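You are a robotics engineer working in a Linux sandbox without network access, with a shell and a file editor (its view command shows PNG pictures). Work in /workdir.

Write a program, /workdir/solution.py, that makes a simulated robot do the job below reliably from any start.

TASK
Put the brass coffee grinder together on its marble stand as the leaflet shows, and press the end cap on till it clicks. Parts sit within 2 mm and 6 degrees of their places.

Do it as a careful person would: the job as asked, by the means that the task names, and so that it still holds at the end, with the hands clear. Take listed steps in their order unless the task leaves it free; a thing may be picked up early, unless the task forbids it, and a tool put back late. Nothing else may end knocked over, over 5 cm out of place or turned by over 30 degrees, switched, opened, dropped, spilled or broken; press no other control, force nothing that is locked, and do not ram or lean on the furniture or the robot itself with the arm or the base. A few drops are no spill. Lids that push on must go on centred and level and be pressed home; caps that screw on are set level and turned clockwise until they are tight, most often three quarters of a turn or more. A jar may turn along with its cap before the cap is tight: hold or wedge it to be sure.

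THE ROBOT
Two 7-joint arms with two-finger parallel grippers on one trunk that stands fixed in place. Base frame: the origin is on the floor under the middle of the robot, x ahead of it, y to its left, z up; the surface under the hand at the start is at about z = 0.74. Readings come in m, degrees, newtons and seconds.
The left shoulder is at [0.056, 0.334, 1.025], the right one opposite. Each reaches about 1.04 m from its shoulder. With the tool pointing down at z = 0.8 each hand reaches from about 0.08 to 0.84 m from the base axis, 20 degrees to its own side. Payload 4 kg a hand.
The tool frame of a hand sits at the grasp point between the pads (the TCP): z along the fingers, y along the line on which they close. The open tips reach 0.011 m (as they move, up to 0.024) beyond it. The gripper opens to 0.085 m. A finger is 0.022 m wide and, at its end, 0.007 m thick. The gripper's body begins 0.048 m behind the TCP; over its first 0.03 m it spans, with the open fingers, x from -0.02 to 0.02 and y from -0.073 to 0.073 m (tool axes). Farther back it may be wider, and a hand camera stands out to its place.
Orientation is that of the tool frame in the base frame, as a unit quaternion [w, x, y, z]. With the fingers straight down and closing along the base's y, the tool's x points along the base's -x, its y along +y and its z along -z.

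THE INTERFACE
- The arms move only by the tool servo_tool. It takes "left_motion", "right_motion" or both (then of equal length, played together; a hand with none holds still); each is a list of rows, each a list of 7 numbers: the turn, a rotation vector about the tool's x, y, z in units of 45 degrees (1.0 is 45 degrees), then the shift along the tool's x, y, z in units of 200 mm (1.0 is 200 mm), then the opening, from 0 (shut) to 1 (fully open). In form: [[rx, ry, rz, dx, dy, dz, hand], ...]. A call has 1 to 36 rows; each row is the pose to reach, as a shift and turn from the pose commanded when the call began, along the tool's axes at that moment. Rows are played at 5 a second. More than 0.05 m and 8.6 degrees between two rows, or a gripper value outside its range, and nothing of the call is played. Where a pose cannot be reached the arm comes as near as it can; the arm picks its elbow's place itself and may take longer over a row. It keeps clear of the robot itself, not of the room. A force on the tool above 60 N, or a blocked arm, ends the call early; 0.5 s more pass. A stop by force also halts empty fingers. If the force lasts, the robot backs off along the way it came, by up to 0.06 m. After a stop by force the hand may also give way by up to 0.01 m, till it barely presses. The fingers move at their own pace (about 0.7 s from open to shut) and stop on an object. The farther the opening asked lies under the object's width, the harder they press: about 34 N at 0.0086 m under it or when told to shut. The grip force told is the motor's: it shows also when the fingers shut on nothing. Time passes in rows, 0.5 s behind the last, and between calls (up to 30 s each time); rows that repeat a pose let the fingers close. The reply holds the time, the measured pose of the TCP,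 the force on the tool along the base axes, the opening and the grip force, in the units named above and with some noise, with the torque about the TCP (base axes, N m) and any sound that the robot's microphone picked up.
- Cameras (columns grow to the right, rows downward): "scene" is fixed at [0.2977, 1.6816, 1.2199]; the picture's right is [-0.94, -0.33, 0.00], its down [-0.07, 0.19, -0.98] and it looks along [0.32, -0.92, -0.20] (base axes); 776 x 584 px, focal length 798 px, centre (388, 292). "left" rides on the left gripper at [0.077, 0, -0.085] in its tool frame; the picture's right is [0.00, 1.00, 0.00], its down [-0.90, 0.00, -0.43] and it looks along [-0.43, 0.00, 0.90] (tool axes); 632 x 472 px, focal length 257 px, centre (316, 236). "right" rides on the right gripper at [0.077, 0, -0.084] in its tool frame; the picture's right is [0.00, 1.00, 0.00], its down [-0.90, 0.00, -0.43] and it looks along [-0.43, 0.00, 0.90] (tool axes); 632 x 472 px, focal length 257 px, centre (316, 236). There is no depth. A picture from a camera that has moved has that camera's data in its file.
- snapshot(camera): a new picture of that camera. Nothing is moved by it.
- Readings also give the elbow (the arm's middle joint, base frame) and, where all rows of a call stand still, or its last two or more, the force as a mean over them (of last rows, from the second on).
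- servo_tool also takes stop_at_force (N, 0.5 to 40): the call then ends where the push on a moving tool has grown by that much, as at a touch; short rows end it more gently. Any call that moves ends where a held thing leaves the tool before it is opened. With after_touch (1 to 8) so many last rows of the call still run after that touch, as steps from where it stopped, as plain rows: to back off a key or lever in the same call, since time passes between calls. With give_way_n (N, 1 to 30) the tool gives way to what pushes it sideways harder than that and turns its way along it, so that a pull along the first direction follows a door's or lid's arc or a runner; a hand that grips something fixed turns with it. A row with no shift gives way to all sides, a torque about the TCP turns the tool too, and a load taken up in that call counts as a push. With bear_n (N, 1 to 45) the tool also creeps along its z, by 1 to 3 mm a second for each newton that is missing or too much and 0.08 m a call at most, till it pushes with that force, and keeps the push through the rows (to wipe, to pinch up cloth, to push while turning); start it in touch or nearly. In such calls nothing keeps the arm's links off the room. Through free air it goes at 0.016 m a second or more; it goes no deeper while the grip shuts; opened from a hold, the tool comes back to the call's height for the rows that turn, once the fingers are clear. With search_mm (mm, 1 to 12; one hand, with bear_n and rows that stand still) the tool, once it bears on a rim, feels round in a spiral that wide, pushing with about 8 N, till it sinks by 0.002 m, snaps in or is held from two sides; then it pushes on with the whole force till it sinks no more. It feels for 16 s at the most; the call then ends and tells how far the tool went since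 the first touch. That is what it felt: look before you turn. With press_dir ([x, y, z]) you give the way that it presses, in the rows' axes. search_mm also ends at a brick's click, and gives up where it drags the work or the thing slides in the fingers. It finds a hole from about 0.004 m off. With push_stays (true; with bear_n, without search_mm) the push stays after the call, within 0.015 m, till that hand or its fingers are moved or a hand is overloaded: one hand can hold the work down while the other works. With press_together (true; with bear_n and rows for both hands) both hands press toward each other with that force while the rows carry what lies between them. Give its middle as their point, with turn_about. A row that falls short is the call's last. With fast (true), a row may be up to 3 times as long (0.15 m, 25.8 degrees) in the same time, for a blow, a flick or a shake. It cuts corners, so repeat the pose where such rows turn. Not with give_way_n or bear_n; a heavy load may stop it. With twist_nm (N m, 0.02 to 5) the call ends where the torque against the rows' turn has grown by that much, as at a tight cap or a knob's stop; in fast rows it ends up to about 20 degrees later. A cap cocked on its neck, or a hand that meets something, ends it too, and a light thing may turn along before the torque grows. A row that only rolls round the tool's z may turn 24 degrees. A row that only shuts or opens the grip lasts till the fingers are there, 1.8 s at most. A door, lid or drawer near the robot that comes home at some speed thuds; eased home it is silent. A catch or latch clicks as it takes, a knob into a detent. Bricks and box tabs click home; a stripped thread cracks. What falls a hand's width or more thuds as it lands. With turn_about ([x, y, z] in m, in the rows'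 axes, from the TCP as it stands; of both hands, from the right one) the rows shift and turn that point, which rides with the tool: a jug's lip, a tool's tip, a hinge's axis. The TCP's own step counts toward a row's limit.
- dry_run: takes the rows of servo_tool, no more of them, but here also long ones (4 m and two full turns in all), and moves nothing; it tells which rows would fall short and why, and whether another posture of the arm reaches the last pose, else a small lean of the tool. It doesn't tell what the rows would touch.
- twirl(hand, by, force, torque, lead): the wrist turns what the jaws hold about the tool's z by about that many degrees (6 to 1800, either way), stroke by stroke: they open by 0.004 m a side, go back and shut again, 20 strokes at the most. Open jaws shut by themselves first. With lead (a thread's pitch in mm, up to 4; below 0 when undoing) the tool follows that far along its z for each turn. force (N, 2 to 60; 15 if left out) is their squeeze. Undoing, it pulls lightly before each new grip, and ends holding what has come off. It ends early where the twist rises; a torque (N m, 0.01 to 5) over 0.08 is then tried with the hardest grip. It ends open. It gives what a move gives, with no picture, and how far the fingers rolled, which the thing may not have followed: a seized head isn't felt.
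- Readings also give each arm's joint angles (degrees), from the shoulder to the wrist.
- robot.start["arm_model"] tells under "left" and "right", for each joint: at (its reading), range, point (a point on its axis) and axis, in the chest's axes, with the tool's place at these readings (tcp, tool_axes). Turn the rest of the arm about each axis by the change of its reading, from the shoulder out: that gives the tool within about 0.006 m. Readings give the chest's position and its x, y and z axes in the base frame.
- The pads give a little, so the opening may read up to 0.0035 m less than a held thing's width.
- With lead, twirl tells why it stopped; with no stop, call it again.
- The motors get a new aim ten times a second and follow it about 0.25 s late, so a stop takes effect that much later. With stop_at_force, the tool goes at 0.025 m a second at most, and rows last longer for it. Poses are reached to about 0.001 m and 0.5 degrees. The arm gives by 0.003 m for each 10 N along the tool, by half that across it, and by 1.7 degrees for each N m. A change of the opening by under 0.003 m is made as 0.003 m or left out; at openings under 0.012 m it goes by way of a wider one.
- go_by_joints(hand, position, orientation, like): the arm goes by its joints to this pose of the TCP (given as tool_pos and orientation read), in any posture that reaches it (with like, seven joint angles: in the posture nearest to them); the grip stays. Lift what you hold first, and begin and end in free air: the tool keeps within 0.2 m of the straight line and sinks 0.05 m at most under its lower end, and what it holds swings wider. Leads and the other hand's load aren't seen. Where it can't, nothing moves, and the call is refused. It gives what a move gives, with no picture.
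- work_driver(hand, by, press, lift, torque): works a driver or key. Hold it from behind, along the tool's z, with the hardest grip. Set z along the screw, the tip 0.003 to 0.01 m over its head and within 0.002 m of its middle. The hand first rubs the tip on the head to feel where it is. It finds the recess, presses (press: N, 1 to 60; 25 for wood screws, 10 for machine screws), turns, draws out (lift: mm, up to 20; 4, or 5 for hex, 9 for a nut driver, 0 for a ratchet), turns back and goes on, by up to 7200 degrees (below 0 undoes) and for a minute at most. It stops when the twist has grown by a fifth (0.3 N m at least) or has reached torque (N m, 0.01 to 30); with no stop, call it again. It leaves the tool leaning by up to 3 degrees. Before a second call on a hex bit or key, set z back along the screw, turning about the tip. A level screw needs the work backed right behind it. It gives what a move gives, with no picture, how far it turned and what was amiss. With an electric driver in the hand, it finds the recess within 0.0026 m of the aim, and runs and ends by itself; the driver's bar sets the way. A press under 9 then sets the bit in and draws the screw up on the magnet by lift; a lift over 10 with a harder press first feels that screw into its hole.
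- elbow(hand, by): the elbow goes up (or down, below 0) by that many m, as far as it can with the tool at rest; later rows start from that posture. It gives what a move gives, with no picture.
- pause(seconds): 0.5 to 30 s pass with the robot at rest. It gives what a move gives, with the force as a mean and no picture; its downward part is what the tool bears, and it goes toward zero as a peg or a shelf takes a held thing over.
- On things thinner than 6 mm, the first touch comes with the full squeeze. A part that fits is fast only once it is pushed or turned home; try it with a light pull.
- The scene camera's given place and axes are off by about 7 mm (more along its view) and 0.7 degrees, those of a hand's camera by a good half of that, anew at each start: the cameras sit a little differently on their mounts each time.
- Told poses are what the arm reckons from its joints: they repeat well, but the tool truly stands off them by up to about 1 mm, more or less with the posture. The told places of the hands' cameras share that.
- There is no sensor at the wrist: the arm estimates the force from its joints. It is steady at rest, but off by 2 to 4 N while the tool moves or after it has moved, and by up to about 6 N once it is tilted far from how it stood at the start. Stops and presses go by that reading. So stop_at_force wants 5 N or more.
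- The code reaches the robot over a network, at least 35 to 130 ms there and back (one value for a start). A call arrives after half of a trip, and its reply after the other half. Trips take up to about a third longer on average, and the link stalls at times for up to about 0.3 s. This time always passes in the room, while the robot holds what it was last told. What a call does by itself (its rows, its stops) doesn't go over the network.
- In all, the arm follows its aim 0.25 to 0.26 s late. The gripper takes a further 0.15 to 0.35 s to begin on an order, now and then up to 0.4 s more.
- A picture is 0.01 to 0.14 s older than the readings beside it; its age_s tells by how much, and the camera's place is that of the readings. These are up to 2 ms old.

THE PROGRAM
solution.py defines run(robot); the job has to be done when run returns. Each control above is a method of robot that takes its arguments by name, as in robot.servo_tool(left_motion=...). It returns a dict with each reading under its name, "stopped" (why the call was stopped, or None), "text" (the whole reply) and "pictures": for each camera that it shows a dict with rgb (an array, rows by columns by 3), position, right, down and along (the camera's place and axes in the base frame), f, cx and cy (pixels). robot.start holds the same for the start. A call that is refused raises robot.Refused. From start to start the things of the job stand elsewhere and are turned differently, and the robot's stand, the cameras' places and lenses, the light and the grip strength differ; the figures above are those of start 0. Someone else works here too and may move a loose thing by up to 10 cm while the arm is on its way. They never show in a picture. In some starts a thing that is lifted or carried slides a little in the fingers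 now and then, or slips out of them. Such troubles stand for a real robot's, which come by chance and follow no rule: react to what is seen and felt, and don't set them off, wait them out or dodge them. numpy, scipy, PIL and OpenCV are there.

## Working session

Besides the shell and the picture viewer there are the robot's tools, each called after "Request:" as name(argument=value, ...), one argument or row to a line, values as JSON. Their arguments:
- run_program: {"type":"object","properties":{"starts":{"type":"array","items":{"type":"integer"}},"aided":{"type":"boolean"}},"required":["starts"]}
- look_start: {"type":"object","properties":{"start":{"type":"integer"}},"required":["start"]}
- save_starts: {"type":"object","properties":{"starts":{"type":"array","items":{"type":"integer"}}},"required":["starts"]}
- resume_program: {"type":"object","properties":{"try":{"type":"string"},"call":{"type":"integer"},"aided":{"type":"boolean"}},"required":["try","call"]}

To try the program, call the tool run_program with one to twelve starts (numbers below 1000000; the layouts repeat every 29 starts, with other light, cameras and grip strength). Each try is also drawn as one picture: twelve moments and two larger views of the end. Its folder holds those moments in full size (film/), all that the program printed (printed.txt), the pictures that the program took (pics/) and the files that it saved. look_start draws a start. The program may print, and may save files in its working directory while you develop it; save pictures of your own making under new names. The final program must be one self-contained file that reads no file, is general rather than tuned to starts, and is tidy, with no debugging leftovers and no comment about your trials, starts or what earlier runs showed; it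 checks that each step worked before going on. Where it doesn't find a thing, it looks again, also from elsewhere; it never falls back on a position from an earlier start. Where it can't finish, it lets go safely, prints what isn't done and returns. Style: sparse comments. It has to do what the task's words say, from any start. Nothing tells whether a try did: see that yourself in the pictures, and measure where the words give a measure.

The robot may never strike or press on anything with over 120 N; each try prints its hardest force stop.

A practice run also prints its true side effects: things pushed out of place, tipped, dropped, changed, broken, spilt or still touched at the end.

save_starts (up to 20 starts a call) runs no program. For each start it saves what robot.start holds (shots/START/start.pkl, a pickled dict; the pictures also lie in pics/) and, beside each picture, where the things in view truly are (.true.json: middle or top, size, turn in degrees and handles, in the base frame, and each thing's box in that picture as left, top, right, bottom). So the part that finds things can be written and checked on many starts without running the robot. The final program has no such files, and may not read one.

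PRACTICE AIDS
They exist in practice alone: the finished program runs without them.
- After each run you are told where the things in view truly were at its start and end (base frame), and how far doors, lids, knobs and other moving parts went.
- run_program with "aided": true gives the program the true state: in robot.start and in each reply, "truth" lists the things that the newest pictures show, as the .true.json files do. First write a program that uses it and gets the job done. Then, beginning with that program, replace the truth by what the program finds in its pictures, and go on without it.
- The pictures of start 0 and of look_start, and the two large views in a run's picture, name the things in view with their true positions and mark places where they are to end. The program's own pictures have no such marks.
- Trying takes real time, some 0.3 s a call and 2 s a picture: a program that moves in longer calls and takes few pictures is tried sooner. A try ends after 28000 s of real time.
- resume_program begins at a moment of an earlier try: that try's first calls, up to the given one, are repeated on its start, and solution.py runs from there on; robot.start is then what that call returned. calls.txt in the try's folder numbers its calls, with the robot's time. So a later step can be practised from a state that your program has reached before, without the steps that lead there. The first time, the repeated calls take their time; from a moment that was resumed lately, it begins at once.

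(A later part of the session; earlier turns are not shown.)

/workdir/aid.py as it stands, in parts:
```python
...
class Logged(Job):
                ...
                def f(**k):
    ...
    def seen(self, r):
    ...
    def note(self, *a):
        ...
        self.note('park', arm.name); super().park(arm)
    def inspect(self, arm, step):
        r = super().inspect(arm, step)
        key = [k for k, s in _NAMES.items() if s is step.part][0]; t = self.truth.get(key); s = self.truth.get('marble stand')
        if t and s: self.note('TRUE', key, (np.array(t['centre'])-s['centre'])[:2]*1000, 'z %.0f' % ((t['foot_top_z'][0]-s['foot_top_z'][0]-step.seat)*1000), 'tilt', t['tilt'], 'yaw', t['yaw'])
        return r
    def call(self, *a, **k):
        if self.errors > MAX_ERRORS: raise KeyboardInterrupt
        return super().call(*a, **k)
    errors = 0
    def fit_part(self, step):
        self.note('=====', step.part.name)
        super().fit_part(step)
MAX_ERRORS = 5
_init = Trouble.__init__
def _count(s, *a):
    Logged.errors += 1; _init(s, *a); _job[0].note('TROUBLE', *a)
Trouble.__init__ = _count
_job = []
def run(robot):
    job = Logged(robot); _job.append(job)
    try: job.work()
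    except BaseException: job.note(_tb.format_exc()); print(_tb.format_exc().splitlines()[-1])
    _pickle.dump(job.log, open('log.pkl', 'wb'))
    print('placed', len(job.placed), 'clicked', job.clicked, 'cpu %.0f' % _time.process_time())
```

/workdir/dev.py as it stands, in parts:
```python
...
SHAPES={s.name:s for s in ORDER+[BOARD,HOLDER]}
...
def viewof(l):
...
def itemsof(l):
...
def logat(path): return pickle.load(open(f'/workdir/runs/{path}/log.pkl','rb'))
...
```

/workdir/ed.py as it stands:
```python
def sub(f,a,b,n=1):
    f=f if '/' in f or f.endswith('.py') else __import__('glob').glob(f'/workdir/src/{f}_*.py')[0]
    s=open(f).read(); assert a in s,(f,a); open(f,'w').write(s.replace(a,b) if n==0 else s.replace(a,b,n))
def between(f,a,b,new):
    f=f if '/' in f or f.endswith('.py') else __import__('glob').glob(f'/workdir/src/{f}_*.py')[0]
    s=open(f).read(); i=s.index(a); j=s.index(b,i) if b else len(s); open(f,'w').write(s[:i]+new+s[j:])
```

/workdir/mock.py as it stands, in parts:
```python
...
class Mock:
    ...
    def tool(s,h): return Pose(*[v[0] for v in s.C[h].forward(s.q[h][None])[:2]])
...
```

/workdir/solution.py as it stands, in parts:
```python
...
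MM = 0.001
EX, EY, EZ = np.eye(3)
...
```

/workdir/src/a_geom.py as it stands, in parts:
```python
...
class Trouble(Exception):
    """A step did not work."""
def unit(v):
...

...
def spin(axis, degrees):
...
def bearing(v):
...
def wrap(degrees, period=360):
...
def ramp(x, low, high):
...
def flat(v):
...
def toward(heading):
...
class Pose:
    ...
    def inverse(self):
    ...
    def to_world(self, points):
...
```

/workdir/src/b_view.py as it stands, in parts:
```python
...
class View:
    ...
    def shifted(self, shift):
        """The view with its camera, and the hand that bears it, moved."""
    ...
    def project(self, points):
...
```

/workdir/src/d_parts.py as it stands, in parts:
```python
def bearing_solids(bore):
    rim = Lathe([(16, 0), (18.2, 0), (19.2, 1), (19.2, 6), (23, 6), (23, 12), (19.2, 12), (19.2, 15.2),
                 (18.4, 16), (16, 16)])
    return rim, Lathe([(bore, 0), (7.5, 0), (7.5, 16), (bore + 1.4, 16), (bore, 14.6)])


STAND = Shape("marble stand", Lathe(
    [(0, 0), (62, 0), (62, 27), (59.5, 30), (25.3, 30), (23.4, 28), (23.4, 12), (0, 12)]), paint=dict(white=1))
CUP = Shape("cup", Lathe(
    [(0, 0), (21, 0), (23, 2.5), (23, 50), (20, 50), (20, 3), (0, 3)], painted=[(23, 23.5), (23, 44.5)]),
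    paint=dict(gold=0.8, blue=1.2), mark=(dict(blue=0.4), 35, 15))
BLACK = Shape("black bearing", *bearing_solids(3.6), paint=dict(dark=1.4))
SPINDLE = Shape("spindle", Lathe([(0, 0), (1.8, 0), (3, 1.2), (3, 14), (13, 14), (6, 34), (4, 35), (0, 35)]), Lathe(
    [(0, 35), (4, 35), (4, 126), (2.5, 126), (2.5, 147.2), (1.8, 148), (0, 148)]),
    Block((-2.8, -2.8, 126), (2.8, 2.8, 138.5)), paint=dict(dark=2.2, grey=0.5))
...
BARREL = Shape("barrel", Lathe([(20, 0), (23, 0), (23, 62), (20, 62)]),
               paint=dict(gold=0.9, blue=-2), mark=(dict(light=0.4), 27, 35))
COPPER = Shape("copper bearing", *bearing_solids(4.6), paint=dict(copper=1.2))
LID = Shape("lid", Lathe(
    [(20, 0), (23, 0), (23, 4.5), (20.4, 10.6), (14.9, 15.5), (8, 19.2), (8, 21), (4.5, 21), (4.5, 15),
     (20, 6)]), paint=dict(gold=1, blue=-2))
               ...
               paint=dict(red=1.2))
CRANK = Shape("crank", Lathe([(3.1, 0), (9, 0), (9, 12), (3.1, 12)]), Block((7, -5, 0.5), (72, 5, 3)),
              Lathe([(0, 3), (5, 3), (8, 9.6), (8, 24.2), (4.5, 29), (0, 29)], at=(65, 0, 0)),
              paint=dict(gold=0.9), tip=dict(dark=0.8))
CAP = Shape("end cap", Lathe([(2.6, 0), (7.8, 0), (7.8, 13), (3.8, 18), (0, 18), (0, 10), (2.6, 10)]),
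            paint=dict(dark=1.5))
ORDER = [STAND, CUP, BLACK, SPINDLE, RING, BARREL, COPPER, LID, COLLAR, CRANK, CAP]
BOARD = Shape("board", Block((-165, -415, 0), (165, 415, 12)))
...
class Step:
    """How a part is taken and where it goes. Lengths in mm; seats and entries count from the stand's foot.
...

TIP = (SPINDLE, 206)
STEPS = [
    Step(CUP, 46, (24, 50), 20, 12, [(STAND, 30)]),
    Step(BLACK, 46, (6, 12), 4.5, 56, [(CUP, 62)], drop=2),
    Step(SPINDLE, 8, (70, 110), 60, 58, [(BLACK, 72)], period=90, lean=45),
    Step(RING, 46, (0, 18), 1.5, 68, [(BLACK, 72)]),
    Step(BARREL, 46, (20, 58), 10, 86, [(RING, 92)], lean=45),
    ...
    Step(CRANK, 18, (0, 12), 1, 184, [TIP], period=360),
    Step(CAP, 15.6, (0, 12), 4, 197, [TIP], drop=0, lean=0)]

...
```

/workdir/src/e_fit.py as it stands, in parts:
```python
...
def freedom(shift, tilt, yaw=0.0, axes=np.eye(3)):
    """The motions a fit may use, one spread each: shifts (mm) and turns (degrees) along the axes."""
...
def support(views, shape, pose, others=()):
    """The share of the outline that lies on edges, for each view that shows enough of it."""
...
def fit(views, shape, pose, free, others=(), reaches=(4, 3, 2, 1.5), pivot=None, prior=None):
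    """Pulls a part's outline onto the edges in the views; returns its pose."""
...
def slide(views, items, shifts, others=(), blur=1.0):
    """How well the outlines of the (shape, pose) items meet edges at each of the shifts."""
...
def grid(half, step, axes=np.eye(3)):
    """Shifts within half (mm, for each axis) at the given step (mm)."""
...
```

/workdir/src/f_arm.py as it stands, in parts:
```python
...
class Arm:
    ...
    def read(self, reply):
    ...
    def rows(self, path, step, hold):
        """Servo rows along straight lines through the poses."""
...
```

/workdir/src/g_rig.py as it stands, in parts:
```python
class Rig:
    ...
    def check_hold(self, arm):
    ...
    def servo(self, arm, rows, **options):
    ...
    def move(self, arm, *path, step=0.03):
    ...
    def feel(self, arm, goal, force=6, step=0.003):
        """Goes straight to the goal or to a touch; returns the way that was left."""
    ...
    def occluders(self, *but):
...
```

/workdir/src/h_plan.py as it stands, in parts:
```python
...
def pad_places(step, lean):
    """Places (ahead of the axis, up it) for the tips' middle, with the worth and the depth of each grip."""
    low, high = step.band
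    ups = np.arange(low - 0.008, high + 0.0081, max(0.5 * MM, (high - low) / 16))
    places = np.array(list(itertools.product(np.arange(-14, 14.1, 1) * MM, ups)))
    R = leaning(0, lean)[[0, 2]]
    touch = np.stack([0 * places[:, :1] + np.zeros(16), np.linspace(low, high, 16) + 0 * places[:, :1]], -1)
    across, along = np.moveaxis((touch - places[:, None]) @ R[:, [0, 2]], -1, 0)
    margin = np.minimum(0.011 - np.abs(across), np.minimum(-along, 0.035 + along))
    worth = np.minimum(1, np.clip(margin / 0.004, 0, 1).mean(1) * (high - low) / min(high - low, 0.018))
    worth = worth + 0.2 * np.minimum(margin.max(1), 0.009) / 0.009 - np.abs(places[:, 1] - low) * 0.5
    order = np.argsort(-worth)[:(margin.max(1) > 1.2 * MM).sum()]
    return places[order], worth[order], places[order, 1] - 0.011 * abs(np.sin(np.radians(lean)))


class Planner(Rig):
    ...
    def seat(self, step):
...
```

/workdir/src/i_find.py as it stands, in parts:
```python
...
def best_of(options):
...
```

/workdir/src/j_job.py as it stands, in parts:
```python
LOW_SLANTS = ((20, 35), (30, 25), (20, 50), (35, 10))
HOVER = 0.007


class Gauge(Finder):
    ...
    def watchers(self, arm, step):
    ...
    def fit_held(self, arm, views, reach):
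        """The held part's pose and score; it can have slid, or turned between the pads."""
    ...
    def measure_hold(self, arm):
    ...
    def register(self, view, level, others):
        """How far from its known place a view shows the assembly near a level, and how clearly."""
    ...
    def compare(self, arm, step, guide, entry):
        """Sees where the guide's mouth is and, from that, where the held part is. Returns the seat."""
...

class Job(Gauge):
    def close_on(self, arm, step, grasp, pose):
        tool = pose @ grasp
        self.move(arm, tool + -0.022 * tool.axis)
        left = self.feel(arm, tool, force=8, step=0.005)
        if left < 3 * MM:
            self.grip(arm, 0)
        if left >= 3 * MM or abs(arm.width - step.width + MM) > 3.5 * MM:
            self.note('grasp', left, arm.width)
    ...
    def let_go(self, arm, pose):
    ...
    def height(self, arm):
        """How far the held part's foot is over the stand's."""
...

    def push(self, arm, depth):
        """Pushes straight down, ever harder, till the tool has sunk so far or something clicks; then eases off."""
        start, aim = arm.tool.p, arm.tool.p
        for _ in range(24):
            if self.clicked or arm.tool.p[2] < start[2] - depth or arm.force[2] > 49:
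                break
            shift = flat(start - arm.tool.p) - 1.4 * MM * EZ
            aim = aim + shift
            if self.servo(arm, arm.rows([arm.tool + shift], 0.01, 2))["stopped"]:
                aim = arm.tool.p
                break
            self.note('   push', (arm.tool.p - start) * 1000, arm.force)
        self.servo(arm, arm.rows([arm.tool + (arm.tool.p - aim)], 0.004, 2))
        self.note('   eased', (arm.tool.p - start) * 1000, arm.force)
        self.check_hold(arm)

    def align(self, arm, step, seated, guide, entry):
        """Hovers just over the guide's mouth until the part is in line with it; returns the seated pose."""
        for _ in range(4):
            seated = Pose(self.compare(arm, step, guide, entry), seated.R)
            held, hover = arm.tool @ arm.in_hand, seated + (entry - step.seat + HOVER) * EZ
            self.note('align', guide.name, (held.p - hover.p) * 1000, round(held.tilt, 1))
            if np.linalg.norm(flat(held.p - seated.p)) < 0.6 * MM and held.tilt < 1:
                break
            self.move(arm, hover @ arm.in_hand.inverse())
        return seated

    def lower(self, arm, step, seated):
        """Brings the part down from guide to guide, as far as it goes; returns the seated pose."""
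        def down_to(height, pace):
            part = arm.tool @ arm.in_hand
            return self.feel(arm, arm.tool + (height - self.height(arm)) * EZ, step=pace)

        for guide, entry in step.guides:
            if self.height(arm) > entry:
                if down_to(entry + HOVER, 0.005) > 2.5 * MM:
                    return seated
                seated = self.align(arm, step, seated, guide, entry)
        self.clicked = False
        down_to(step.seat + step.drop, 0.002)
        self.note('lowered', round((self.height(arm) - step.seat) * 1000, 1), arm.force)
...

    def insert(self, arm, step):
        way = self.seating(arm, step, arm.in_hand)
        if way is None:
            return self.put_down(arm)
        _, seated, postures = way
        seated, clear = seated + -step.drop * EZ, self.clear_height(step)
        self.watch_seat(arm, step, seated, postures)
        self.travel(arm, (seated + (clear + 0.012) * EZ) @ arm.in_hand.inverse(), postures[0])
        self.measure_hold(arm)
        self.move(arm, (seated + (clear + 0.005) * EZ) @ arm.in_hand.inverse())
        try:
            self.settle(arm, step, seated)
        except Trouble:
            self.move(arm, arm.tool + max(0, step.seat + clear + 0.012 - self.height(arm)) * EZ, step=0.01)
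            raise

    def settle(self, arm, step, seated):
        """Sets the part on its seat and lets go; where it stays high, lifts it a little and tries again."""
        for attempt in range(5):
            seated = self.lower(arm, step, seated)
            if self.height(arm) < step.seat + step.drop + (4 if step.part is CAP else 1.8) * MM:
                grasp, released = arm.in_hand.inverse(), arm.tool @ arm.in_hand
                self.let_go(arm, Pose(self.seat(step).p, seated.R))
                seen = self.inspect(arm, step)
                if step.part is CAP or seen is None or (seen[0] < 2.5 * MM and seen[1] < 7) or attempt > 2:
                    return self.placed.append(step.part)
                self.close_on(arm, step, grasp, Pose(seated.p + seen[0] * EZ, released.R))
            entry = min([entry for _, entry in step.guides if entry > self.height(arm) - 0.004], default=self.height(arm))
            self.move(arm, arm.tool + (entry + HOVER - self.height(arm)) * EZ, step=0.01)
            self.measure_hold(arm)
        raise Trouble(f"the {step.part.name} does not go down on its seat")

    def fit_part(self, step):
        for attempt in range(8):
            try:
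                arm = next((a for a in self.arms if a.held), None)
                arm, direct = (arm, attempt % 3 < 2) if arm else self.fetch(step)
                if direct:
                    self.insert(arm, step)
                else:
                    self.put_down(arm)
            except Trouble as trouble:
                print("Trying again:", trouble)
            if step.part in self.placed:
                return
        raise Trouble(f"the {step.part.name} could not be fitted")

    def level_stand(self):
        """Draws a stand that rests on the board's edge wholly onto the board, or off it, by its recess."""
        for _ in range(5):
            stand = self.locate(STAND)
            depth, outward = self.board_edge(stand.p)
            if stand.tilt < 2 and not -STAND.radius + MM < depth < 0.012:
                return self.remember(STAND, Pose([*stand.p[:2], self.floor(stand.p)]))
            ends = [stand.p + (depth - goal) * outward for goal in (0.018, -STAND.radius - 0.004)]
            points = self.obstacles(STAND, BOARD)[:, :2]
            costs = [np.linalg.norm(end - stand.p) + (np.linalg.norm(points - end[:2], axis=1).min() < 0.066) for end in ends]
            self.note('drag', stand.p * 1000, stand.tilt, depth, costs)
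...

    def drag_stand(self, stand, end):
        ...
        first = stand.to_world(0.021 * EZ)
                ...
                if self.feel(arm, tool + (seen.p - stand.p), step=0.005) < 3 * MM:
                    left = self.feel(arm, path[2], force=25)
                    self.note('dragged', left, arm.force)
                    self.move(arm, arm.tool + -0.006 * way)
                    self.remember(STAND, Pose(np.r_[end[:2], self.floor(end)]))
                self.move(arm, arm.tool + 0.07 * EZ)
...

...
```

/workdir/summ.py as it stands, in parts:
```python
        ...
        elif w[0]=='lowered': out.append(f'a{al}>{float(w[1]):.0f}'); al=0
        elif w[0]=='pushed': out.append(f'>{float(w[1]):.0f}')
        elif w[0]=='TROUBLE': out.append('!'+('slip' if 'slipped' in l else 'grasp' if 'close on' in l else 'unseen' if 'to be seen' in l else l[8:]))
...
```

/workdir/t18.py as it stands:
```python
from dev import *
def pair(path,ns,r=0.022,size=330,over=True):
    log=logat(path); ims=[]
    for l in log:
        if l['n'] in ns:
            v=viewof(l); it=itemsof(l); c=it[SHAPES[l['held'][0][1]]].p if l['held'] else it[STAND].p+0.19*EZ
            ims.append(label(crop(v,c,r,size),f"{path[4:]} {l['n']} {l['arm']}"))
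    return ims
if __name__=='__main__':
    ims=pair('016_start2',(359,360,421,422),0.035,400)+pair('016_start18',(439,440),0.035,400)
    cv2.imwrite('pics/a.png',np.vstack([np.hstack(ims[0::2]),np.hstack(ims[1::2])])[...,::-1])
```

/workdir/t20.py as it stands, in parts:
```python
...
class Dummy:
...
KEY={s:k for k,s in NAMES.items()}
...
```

```bash
cd /workdir && export OMP_NUM_THREADS=1 && sed -n '/===== end cap/,$p' runs/016_start3/notes.txt | cut -c1-130 | grep -v "reply\|push" | head -16; python t20.py 016_start3 'end cap' | cut -c1-150 | head -24;  python t20.py 016_start3 'burr ring' | cut -c1-150| head -8; cat > t19.py <<'E'
from t18 import *
ims=pair('016_start3',(442,443,453,454),0.03,350)+pair('016_start3',(195,196),0.045,350)
cv2.imwrite('pics/a.png',np.hstack([i[::-1,::-1] for i in ims][:4])[...,::-1]); print(len(ims))
E
python t19.py
```

```text
[423 439s] ===== end cap
[423 439s] plan end cap right True 0 [ -5.  54. -25.  64.  22.  67. -49.]
[426 444s] confirm end cap 0.81 [-0.4 -0.6 -0. ] 0
[431 451s] hold 0.51 [-0.9  0.   0.7] [ 0.  -1.5 -0. ]
[437 460s] hold 0.55 [-0.4 -0.   0.4] [ 0.  -1.1  0. ]
[442 463s]   cmp guide [526.8  34.3 956.3] held-guide [4.  5.2 8.5] axis [ 0.6 -0.3] scores 0.11 0.38
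[443 463s]   cmp guide [525.   32.2 959.8] held-guide [7.  6.1 7.1] axis [0.2 0.1] scores 0.13 0.52
[443 463s] TROUBLE the seat of the end cap is not to be seen
[448 466s] hold 0.53 [-0.2  0.   0.2] [ 0.  -0.2 -0. ]
[453 469s]   cmp guide [526.9  34.1 957.1] held-guide [2.8 4.3 7.7] axis [0.2 0. ] scores 0.11 0.38
[454 469s]   cmp guide [536.3  39.4 956.1] held-guide [-5.2 -2.4 11.1] axis [-0.1  0.4] scores 0.22 0.55
[454 469s] align spindle [-5.2 -2.4  4.1] 0.5
[457 470s]   cmp guide [524.3  43.8 959.8] held-guide [12.7 -5.1  4.4] axis [ 0.9 -0.6] scores 0.00 0.42
[458 470s]   cmp guide [533.8  35.  959.8] held-guide [2.8 4.3 5.2] axis [0.2 0. ] scores 0.11 0.43
[458 470s] TROUBLE the seat of the end cap is not to be seen
[460 472s] park left
        mouth [ 2. -1.  0.] 0.4 [-0.09 -0.12 -0.  ]
        mouth [-0.33 -0.66 -0.33] 0.49 [-0.07 -0.    0.  ]
        held 0.36 [-0.05 -0.02 -0.31]
442 end cap spindle [-1.47  3.06 -2.37] -1.4984406712462812 0 [-1.54  2.09 15.63]
        mouth [ 1.67 -1.   -0.66] 0.4 [-0.1  -0.07  0.  ]
        mouth [-0.33 -0.66 -0.33] 0.49 [-0.07 -0.    0.  ]
        held 0.36 [ 0.23 -0.21  0.16]
453 end cap spindle [-1.16  2.77 -1.34] -2.2741043900491267 0 [-2.26  0.82 16.66]
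        mouth [ 2.   -1.   -0.34] 0.4 [ 0.01 -0.01 -0.  ]
        mouth [-0.33 -0.66 -0.33] 0.5 [-0.   -0.02  0.  ]
        held 0.41 [-0.   -0.23  0.07]
457 end cap spindle [-1.8   2.62 -1.67] -0.5859006623025604 0 [ 3.02  2.75 12.34]
        mouth [ 0.    0.33 -1.33] 0.43 [ 0.09  0.15 -0.  ]
        mouth [-0.33  2.66  0.67] 0.44 [0.01 0.05 0.  ]
        held 0.57 [-0.23 -0.21 -0.53]
492 end cap spindle [ 0.13 -0.   -0.15] -4.882573455356748 0 [-0.86 -0.99 16.85]
        mouth [-0.33  0.   -1.33] 0.44 [ 0.05  0.09 -0.  ]
        mouth [-0.33  2.66  0.67] 0.44 [-0.05  0.02  0.  ]
        held 0.54 [-0.05 -0.08 -0.28]
496 end cap spindle [ 0.82  0.15 -0.95] -3.7777051336692278 0 [ 0.96  1.27 16.05]
        mouth [ 0.    0.33 -1.33] 0.44 [ 0.09  0.17 -0.  ]
        mouth [-0.33  2.99  0.34] 0.44 [-0.13  0.02  0.  ]
        held 0.51 [0.24 0.29 0.44]
500 end cap spindle [ 0.75  0.52 -0.71] -3.520210711193835 0 [-0.07  0.67 15.29]
        mouth [-0.66 -0.66  0.  ] 0.51 [ 0.3   0.26 -0.03]
        mouth [-0.66  1.67  1.  ] 0.43 [-0.14  0.47  0.01]
        held 0.46 [-0.36 -0.53 -0.01]
195 burr ring black bearing [ 0.79 -0.19 -0.34] -1.4630938507460605 0 [ 0.72 -1.1  10.67]
        mouth [-0.33 -0.33  0.  ] 0.51 [ 0.2   0.21 -0.03]
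        mouth [-0.66  1.67  1.  ] 0.45 [0.01 0.4  0.  ]
        held 0.48 [-0.09 -0.08 -0.13]
199 burr ring black bearing [ 0.08  0.18 -0.41] -1.2292354709371534 0 [ 0.19 -1.7   8.59]
6
```

View /workdir/pics/a.png

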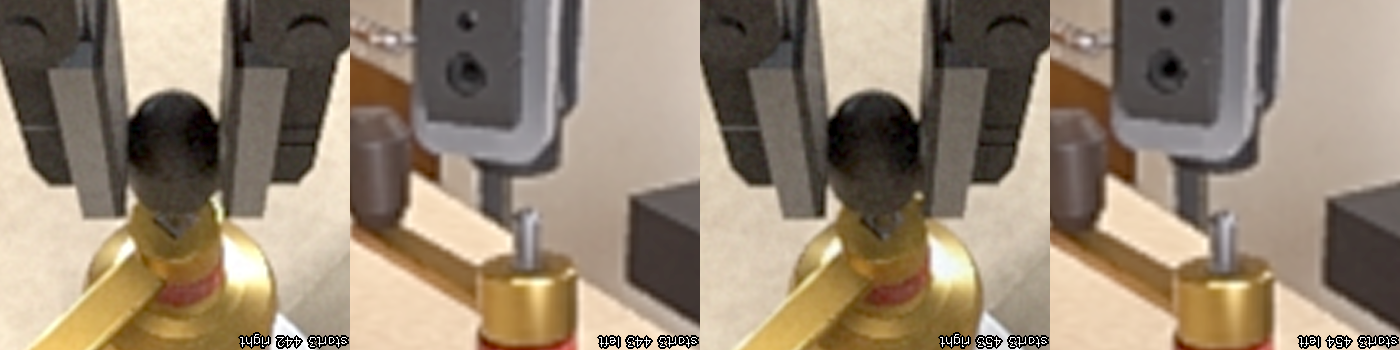

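```bash
cd /workdir && export OMP_NUM_THREADS=1 && cat > t21.py <<'E'
from t20 import *
R=[]
for p in sorted(glob.glob('runs/016_*')):
    J=Job(Dummy())
    for l in logat(p.split('/')[1]):
        if l['tag'][-2:]!=['fetch','measure_hold'] and not ('fetch' in l['tag'] and 'measure_hold' in l['tag']): continue
        a,name,pp,RR=l['held'][0]; arm=J.arms[a=='right']; step=[s for s in STEPS if s.part.name==name][0]; sh=step.part
        if KEY[sh] not in l['truth'] or sh is CRANK: continue
        J.things={SHAPES[n]:Pose(*q) for n,q in l['things'].items()}; arm.tool=Pose(*l['hands'][a=='right'][:2]); arm.held=step; arm.in_hand=Pose(pp,RR)
        v=viewof(l); dead=arm.tool@arm.in_hand
        pose=fit([v],sh,J.fit_held(arm,[v],8)[0],freedom(20,5),J.occluders(),(2,1.5,1.5))
        t=np.array(l['truth'][KEY[sh]]['centre']); ray=unit(t-v.camera.p); up=np.cross(ray,arm.tool.R[:,1]); B=np.array([ray,up,arm.tool.R[:,1]])
        R.append((name,p[-7:]+a[0],B@(dead.to_world(sh.middle)-t)*1000,B@(pose.to_world(sh.middle)-t)*1000))
for k in (0,1):
    for key in dict.fromkeys(r[k] for r in R):
        S=[r for r in R if r[k]==key]; d=np.array([r[2] for r in S]); f=np.array([r[3] for r in S])
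        print(f'{key:15s}',len(S),'dead',d.mean(0).round(1),d.std(0).round(1),'fit',f.mean(0).round(1),f.std(0).round(1))
E
python t21.py
```

```text
cup             5 dead [ 1.   0.5 -0. ] [0.3 0.4 0.5] fit [ 1.9  0.4 -0.1] [0.4 0.3 0.5]
black bearing   6 dead [-0.5  0.1 -0.1] [1.9 0.5 0.4] fit [ 2.1  0.  -0.1] [0.6 0.4 0.5]
spindle         5 dead [ 2.4 -1.6  0.1] [1.2 0.2 0.6] fit [ 2.7 -1.   0.1] [0.9 0.5 0.6]
burr ring       5 dead [ 0.8  0.1 -0.2] [0.9 0.3 0.6] fit [ 1.1  0.4 -0.2] [0.5 0.7 0.6]
barrel          5 dead [ 1.5 -0.  -0. ] [1.8 0.6 0.4] fit [2.2 0.  0. ] [0.2 0.3 0.4]
copper bearing  5 dead [ 0.3  0.4 -0.2] [0.4 0.3 0.3] fit [ 2.3  0.5 -0.1] [0.5 0.4 0.3]
lid             6 dead [0.5 0.6 0.2] [0.4 0.4 0.3] fit [2.6 0.5 0.3] [0.7 0.3 0.3]
red collar      6 dead [0.5 0.4 0. ] [0.6 0.3 0.4] fit [1.6 0.7 0.1] [0.6 0.1 0.4]
end cap         6 dead [0.4 0.7 0.2] [0.5 0.5 0.4] fit [3.9 0.3 0.3] [1.1 0.4 0.4]
_start1l        5 dead [ 1.2  0.1 -0.2] [1.3 0.3 0.3] fit [ 1.9  0.2 -0.1] [0.6 0.4 0.3]
_start1r        4 dead [1.4 0.1 0.1] [1.1 0.9 0.4] fit [2.6 0.1 0.1] [0.7 0.5 0.4]
start18l        5 dead [ 0.3  0.1 -0.7] [0.4 0.8 0.3] fit [ 2.1  0.4 -0.7] [0.7 0.6 0.3]
start18r        6 dead [ 0.1 -0.1  0.1] [0.4 0.4 0.4] fit [ 2.1 -0.1  0.2] [0.7 0.2 0.4]
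_start2l        4 dead [0.9 0.1 0.3] [0.8 0.1 0.3] fit [1.7 0.5 0.3] [0.3 0.2 0.2]
_start2r        5 dead [-0.3 -0.1  0.3] [2.4 1.  0.5] fit [ 3.  -0.   0.3] [1.4 0.6 0.6]
_start3l        5 dead [ 0.5  0.7 -0.2] [0.3 0.5 0.2] fit [ 2.   0.4 -0.2] [0.9 0.5 0.3]
_start3r        5 dead [1.9 0.2 0.4] [1.3 1.1 0.2] fit [3.4 0.3 0.6] [1.3 0.7 0.3]
_start5l        5 dead [0.8 0.5 0.3] [0.8 0.2 0.3] fit [1.5 0.9 0.3] [0.8 0.3 0.2]
_start5r        5 dead [ 0.7 -0.  -0.1] [0.9 0.9 0.2] fit [ 2.7 -0.4 -0.2] [0.3 0.8 0.2]
```

```bash
cd /workdir && export OMP_NUM_THREADS=1 && cat > t22.py <<'E'
from t20 import *
R=[]
for p in sorted(glob.glob('runs/016_*')):
    for l in logat(p.split('/')[1]):
        if not any(t in l['tag'] for t in ('confirm','inspect','overview')): continue
        it=itemsof(l); v=viewof(l)
        if 'overview' in l['tag'] and not it: continue
        for sh in (STAND,CUP,BARREL,COPPER,LID,BLACK):
            if sh not in it or KEY[sh] not in l['truth'] or it[sh].tilt>1: continue
            t=np.array(l['truth'][KEY[sh]]['centre']); D=np.linalg.norm(t-v.camera.p); uv=v.project(t)
            if D>0.3 or np.linalg.norm(uv-v.centre)>150 or np.linalg.norm(it[sh].to_world(sh.middle)-t)>0.006: continue
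            oth=[(s,q) for s,q in it.items() if s is not BOARD and np.linalg.norm(q.p-t)<0.15]
            s=grid((4,4,2),1); pose=it[sh]+s[slide([v],[(sh,it[sh])],s,oth).argmax()]
            pose=fit([v],sh,pose,freedom(20,1),oth,(3,2,2,1.5,1.5,1.5))
            if sum(support([v],sh,pose,oth))>0.45: R.append((sh.name,D,unit(t-v.camera.p)@(pose.to_world(sh.middle)-t)*1000))
for n in dict.fromkeys(r[0] for r in R):
    a=np.array([r[1:] for r in R if r[0]==n])
    print(f'{n:15s}',[(f'{a[m,0].mean():.3f}',int(m.sum()),round(float(np.median(a[m,1])),1)) for m in ((a[:,0]<0.2),(a[:,0]>0.2)&(a[:,0]<0.25),a[:,0]>0.25) if m.any()])
E
python t22.py
```

```text
lid             [('0.181', 14, 2.8), ('0.223', 27, 3.4), ('0.283', 14, 11.6)]
cup             [('0.188', 18, 2.8), ('0.222', 31, 4.6), ('0.278', 25, 3.5)]
marble stand    [('0.196', 6, 0.4), ('0.223', 25, 0.4), ('0.275', 25, 0.3)]
black bearing   [('0.186', 30, 3.3), ('0.236', 18, 3.5), ('0.277', 28, 2.0)]
barrel          [('0.173', 11, 2.1), ('0.225', 29, 3.1), ('0.269', 25, 3.6)]
copper bearing  [('0.181', 18, 3.3), ('0.222', 20, 3.3), ('0.262', 11, 3.2)]
```

```bash
cd /workdir && export OMP_NUM_THREADS=1 && python - <<'E'
from ed import *
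import re
f='/workdir/src/d_parts.py'; s=open(f).read()
i=s.index('def bearing_solids'); j=s.index('ORDER = [')
b=s[i:j].replace('(23, ','(R, ').replace('(22.8, ','(R, ').replace('(9.3, ','(9.2, ').replace('(7.8, ','(7.6, ').replace('(9, 0), (9, 12)','(8.9, 0), (8.9, 12)').replace('(R, ','(WALL, ')
open(f,'w').write(s[:i]+'WALL = 22.65\n\n\n'+b+s[j:])
sub('d',"Step(CAP, 15.6, (0, 12), 4, 197","Step(CAP, 15.6, (0, 13), 5.5, 197")
sub('h',"    worth = worth + 0.2 * np.minimum(margin.max(1), 0.009) / 0.009 - np.abs(places[:, 1] - low) * 0.5\n",
"    worth += 0.2 * ramp(margin.max(1), 0, 0.009) - 0.5 * np.abs(places[:, 1] - low) - np.abs(across.mean(1))\n")
sub('j','HOVER = 0.007\n','HOVER = 0.007\nPROBES = np.vstack([0 * EX, 1.4 * MM * toward(np.array([0, 180, 60, 240, 120, 300]))])\n')
between('j',"    def inspect(","class Job(",'''    def inspect(self, arm, step):
        """How far a part that is let go is over its seat, tilted and turned; None where it isn't seen."""
        part, others, views = step.part, self.occluders(), []
        seated = self.things[part]
        for watcher in self.watchers(arm, step):
            view = self.look(watcher)
            shift, clearness = self.register(view, seated.p[2], others)
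            views += [view.shifted(-shift)] * int(clearness > 0.1)
        shifts, options = grid((0.7, 0.7, 7), 0.7) + 5 * MM * EZ, []
        for yaw in np.arange(-30, 31, 3) if part is CRANK else [0]:
            pose = Pose(seated.p, seated.R @ spin(EZ, yaw) @ spin(EY, 4 * (part is CRANK)))
            scores = slide(views, [(part, pose)], shifts, others) * (1 - 20 * np.abs(shifts[:, 2]))
            options.append((scores.max(), pose + shifts[scores.argmax()]))
        free = freedom([0.7, 0.7, 3], 3, 4 * (part is CRANK))
        pose = fit(views, part, best_of(options)[1], free, others, (3, 2, 1.5), 0 * EZ)
        score = max(support(views, part, pose, others), default=0)
        self.note('  inspect', len(views), round(score, 2), (pose.p - seated.p) * 1000, round(pose.tilt, 1), round(bearing(pose.R[:, 0]), 1))
        if score > 0.28:
            return pose.p[2] - seated.p[2], pose.tilt, wrap(bearing(pose.R[:, 0]) - bearing(seated.R[:, 0]))
        return None


''')
between('j',"    def push(","    def insert(",'''    def push(self, arm, depth):
        """Pushes straight down, ever harder, till the tool has sunk so far or something clicks; then eases off."""
        start, aim = arm.tool.p, arm.tool.p
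        for _ in range(32):
            if self.clicked or arm.tool.p[2] < start[2] - depth or arm.force[2] > 50:
                break
            shift = 0.7 * flat(start - arm.tool.p) - 2 * MM * EZ
            aim = aim + shift
            if self.servo(arm, arm.rows([arm.tool + shift], 0.01, 2))["stopped"]:
                aim = arm.tool.p
                break
            self.note('   push', (arm.tool.p - start) * 1000, arm.force)
        self.servo(arm, arm.rows([arm.tool + (arm.tool.p - aim)], 0.004, 2))
        self.note('   eased', (arm.tool.p - start) * 1000, arm.force)
        self.check_hold(arm)

    def holding(self, arm, seated, height):
        """The tool pose that has the part in line with its seat, at a height over the stand's foot."""
        return (seated + (height - arm.held.seat) * EZ) @ arm.in_hand.inverse()

    def align(self, arm, seated, guide, entry):
        """Hovers over the guide's mouth until the part is in line with it; returns the seated pose."""
        for look in range(3):
            seated = Pose(self.compare(arm, arm.held, guide, entry), seated.R)
            held, goal = arm.tool @ arm.in_hand, self.holding(arm, seated, entry + 0.004)
            self.note('align', guide.name, (held.p - seated.p - (entry - arm.held.seat) * EZ) * 1000, round(held.tilt, 1))
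            if look and np.linalg.norm(flat(held.p - seated.p)) < 0.6 * MM and held.tilt < 1.5:
                break
            self.move(arm, goal)
            if np.linalg.norm(flat(goal.p - arm.tool.p)) > 0.35 * MM:
                self.move(arm, goal)
            self.note('  moved', (arm.tool.p - goal.p) * 1000)
        return seated

    def enter(self, arm, tries, entry):
        """Dips the part at one seated pose after another till it goes in; returns that pose, or None."""
        for k, seated in enumerate(tries):
            if k:
                self.move(arm, arm.tool + 0.003 * EZ)
                self.move(arm, self.holding(arm, seated, entry + 0.003))
            goal = self.holding(arm, seated, max(entry - 0.0045, arm.held.seat + arm.held.drop))
            self.feel(arm, goal, step=0.002)
            self.note('entered', k, round((self.height(arm) - entry) * 1000, 1), (arm.tool.p - goal.p) * 1000)
            if self.height(arm) < entry - 2.2 * MM:
                return seated
        return None

    def lower(self, arm, step, seated):
        """Brings the part down from guide to guide, as far as it goes; returns the seated pose."""
        self.clicked, home = False, step.seat + step.drop
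        for guide, entry in step.guides:
            if self.height(arm) > entry:
                if self.feel(arm, self.holding(arm, seated, entry + HOVER), step=0.005) > 3 * MM:
                    return seated
                aligned = self.align(arm, seated, guide, entry)
                seated = self.enter(arm, [aligned + probe for probe in PROBES], entry)
                if seated is None:
                    return aligned
        if step.part is CRANK:
            turned = [Pose(seated.p, seated.R @ spin(EZ, yaw)) for yaw in (0, 16, -16, 32, -32, 45)]
            self.enter(arm, turned, SQUARE)
            if self.height(arm) > SQUARE - 2.2 * MM:
                return seated
        self.feel(arm, self.holding(arm, seated, home), step=0.002)
        self.note('lowered', round((self.height(arm) - step.seat) * 1000, 1), arm.force)
        if step.part is CAP or self.height(arm) > home + 1.5 * MM:
            self.push(arm, self.height(arm) - home + (2.5 if step.part is CAP else 1) * MM)
            self.note('pushed', round((self.height(arm) - step.seat) * 1000, 1), arm.force)
        return seated

''')
between('j',"    def settle(","    def fit_part(",'''    def settle(self, arm, step, seated):
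        """Sets the part on its seat and lets go; where it stays high, lifts it a little and tries again."""
        for attempt in range(4):
            seated = self.lower(arm, step, seated)
            if self.height(arm) < step.seat + step.drop + (4 if step.part is CAP else 1.8) * MM:
                grasp, released = arm.in_hand.inverse(), arm.tool @ arm.in_hand
                self.let_go(arm, Pose(self.seat(step).p, seated.R))
                high, tilt, yaw = self.inspect(arm, step) or (0, 0, 0)
                if step.part is CAP or (high < 2.5 * MM and tilt < 8) or attempt > 1:
                    if step.part is CRANK:
                        self.aim_crank(arm, step, grasp, released, yaw)
                    return self.placed.append(step.part)
                self.close_on(arm, step, grasp, Pose(seated.p + high * EZ, released.R))
            above = [entry for _, entry in step.guides if entry > self.height(arm) - 0.004]
            self.move(arm, arm.tool + (min(above, default=self.height(arm)) + HOVER - self.height(arm)) * EZ, step=0.01)
            self.measure_hold(arm)
        raise Trouble(f"the {step.part.name} does not go down on its seat")

    def aim_crank(self, arm, step, grasp, released, yaw):
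        """Turns the crank by its hub, through its play on the square, till it points as the leaflet shows."""
        play, seated = 9, self.things[CRANK]
        for _ in range(4):
            if abs(yaw) < 3:
                break
            self.close_on(arm, step, grasp, released)
            way = -np.sign(yaw)
            turns = [Pose(released.p, spin(EZ, t * (way * play - yaw)) @ released.R) for t in (0.3, 0.6, 1)]
            self.move(arm, *[pose @ grasp for pose in turns + [Pose(released.p, spin(EZ, -yaw) @ released.R)]])
            self.let_go(arm, seated)
            _, _, yaw = self.inspect(arm, step) or (0, 0, 0)
            play = np.clip(play - way * yaw, 0, 20)

''')
sub('d','TIP = (SPINDLE, 206)\n','TIP, SQUARE = (SPINDLE, 206), 196.5 * MM\n')
sub('j',"""                    left = self.feel(arm, path[2], force=25)
                    self.note('dragged', left, arm.force)
                    self.move(arm, arm.tool + -0.006 * way)
""","""                    aim = arm.tool.p
                    for _ in range(4):
                        aim = aim + (path[2].p - arm.tool.p)
                        left = self.feel(arm, path[2], force=20)
                        self.note('dragged', left, arm.force)
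                        if left < 1.5 * MM or np.linalg.norm(aim - arm.tool.p) > 0.02:
                            break
                    self.move(arm, arm.tool + (arm.tool.p - aim) + -0.005 * way)
""")
sub('j',"-STAND.radius - 0.004)]","-STAND.radius - 0.005)]")
sub('summ.py',"        elif w[0]=='pushed'","        elif w[0]=='entered' and (w[1]!='0'): out.append(f'e{w[1]}')\n        elif w[0]=='pushed'")
sub('aid.py',"    Logged.errors += 1;","    Logged.errors += 'refused' not in a[0];")
E
python t21.py | head -9; python t20.py '016_*'
```

```text
cup             5 dead [ 1.   0.5 -0. ] [0.3 0.4 0.5] fit [ 1.2  0.4 -0.1] [0.3 0.3 0.5]
black bearing   6 dead [-0.5  0.1 -0.1] [1.9 0.5 0.4] fit [ 1.4  0.  -0.1] [0.9 0.5 0.5]
spindle         5 dead [ 2.4 -1.6  0.1] [1.2 0.2 0.6] fit [ 2.7 -1.   0.1] [0.9 0.5 0.6]
burr ring       5 dead [ 0.8  0.1 -0.2] [0.9 0.3 0.6] fit [ 0.6  0.4 -0.2] [0.5 0.7 0.6]
barrel          5 dead [ 1.5 -0.  -0. ] [1.8 0.6 0.4] fit [ 1.6 -0.1  0. ] [0.3 0.3 0.6]
copper bearing  5 dead [ 0.3  0.4 -0.2] [0.4 0.3 0.3] fit [ 1.7  0.5 -0.1] [0.5 0.4 0.3]
lid             6 dead [0.5 0.6 0.2] [0.4 0.4 0.3] fit [1.5 0.4 0.3] [0.6 0.3 0.3]
red collar      6 dead [0.5 0.4 0. ] [0.6 0.3 0.4] fit [0.8 0.7 0.1] [0.6 0.1 0.4]
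end cap         6 dead [0.4 0.7 0.2] [0.5 0.5 0.4] fit [2.9 0.3 0.3] [0.9 0.4 0.4]
cup            marble stand   n  12 lost 0 xy med 0.4 90% 0.6 max 0.8 z -0.6+-0.3 tilt 0.7 yaw 0.0 jump 0.31/0.9 []
black bearing  cup            n  10 lost 0 xy med 0.5 90% 0.8 max 1.1 z -0.3+-0.3 tilt 0.6 yaw 0.0 jump 0.38/0.7 []
spindle        black bearing  n  16 lost 0 xy med 0.7 90% 1.4 max 1.8 z -0.4+-0.3 tilt 0.6 yaw 0.0 jump 1.02/1.3 []
burr ring      black bearing  n  14 lost 0 xy med 0.7 90% 0.8 max 0.9 z -0.6+-0.6 tilt 2.1 yaw 0.0 jump 0.44/1.9 []
barrel         burr ring      n  11 lost 0 xy med 0.5 90% 1.1 max 1.7 z -0.7+-0.4 tilt 0.5 yaw 0.0 jump 0.52/1.4 []
copper bearing spindle        n  17 lost 0 xy med 0.9 90% 1.5 max 2.3 z -0.0+-0.5 tilt 0.8 yaw 0.0 jump 0.73/1.9 [('5', 257)]
copper bearing barrel         n  16 lost 0 xy med 0.5 90% 0.9 max 0.9 z -0.4+-0.4 tilt 1.1 yaw 0.0 jump 0.64/1.8 []
lid            spindle        n  17 lost 0 xy med 0.6 90% 1.4 max 1.5 z -0.0+-0.5 tilt 0.3 yaw 0.0 jump 0.42/0.9 []
lid            copper bearing n  17 lost 0 xy med 0.8 90% 1.0 max 1.1 z -0.2+-0.6 tilt 0.4 yaw 0.0 jump 0.40/1.3 []
red collar     spindle        n  15 lost 0 xy med 0.7 90% 0.9 max 1.1 z 0.1+-0.3 tilt 71.6 yaw 0.0 jump 0.58/1.2 []
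crank          spindle        n  36 lost 0 xy med 0.9 90% 1.5 max 2.7 z -0.0+-0.6 tilt 0.7 yaw 1.3 jump 0.53/2.8 [('18', 431)]
end cap        spindle        n  43 lost 0 xy med 1.1 90% 2.1 max 4.2 z -0.3+-0.5 tilt 3.5 yaw 0.0 jump 0.52/1.2 [('1', 435), ('3', 442), ('3', 453), ('3', 457)]
```

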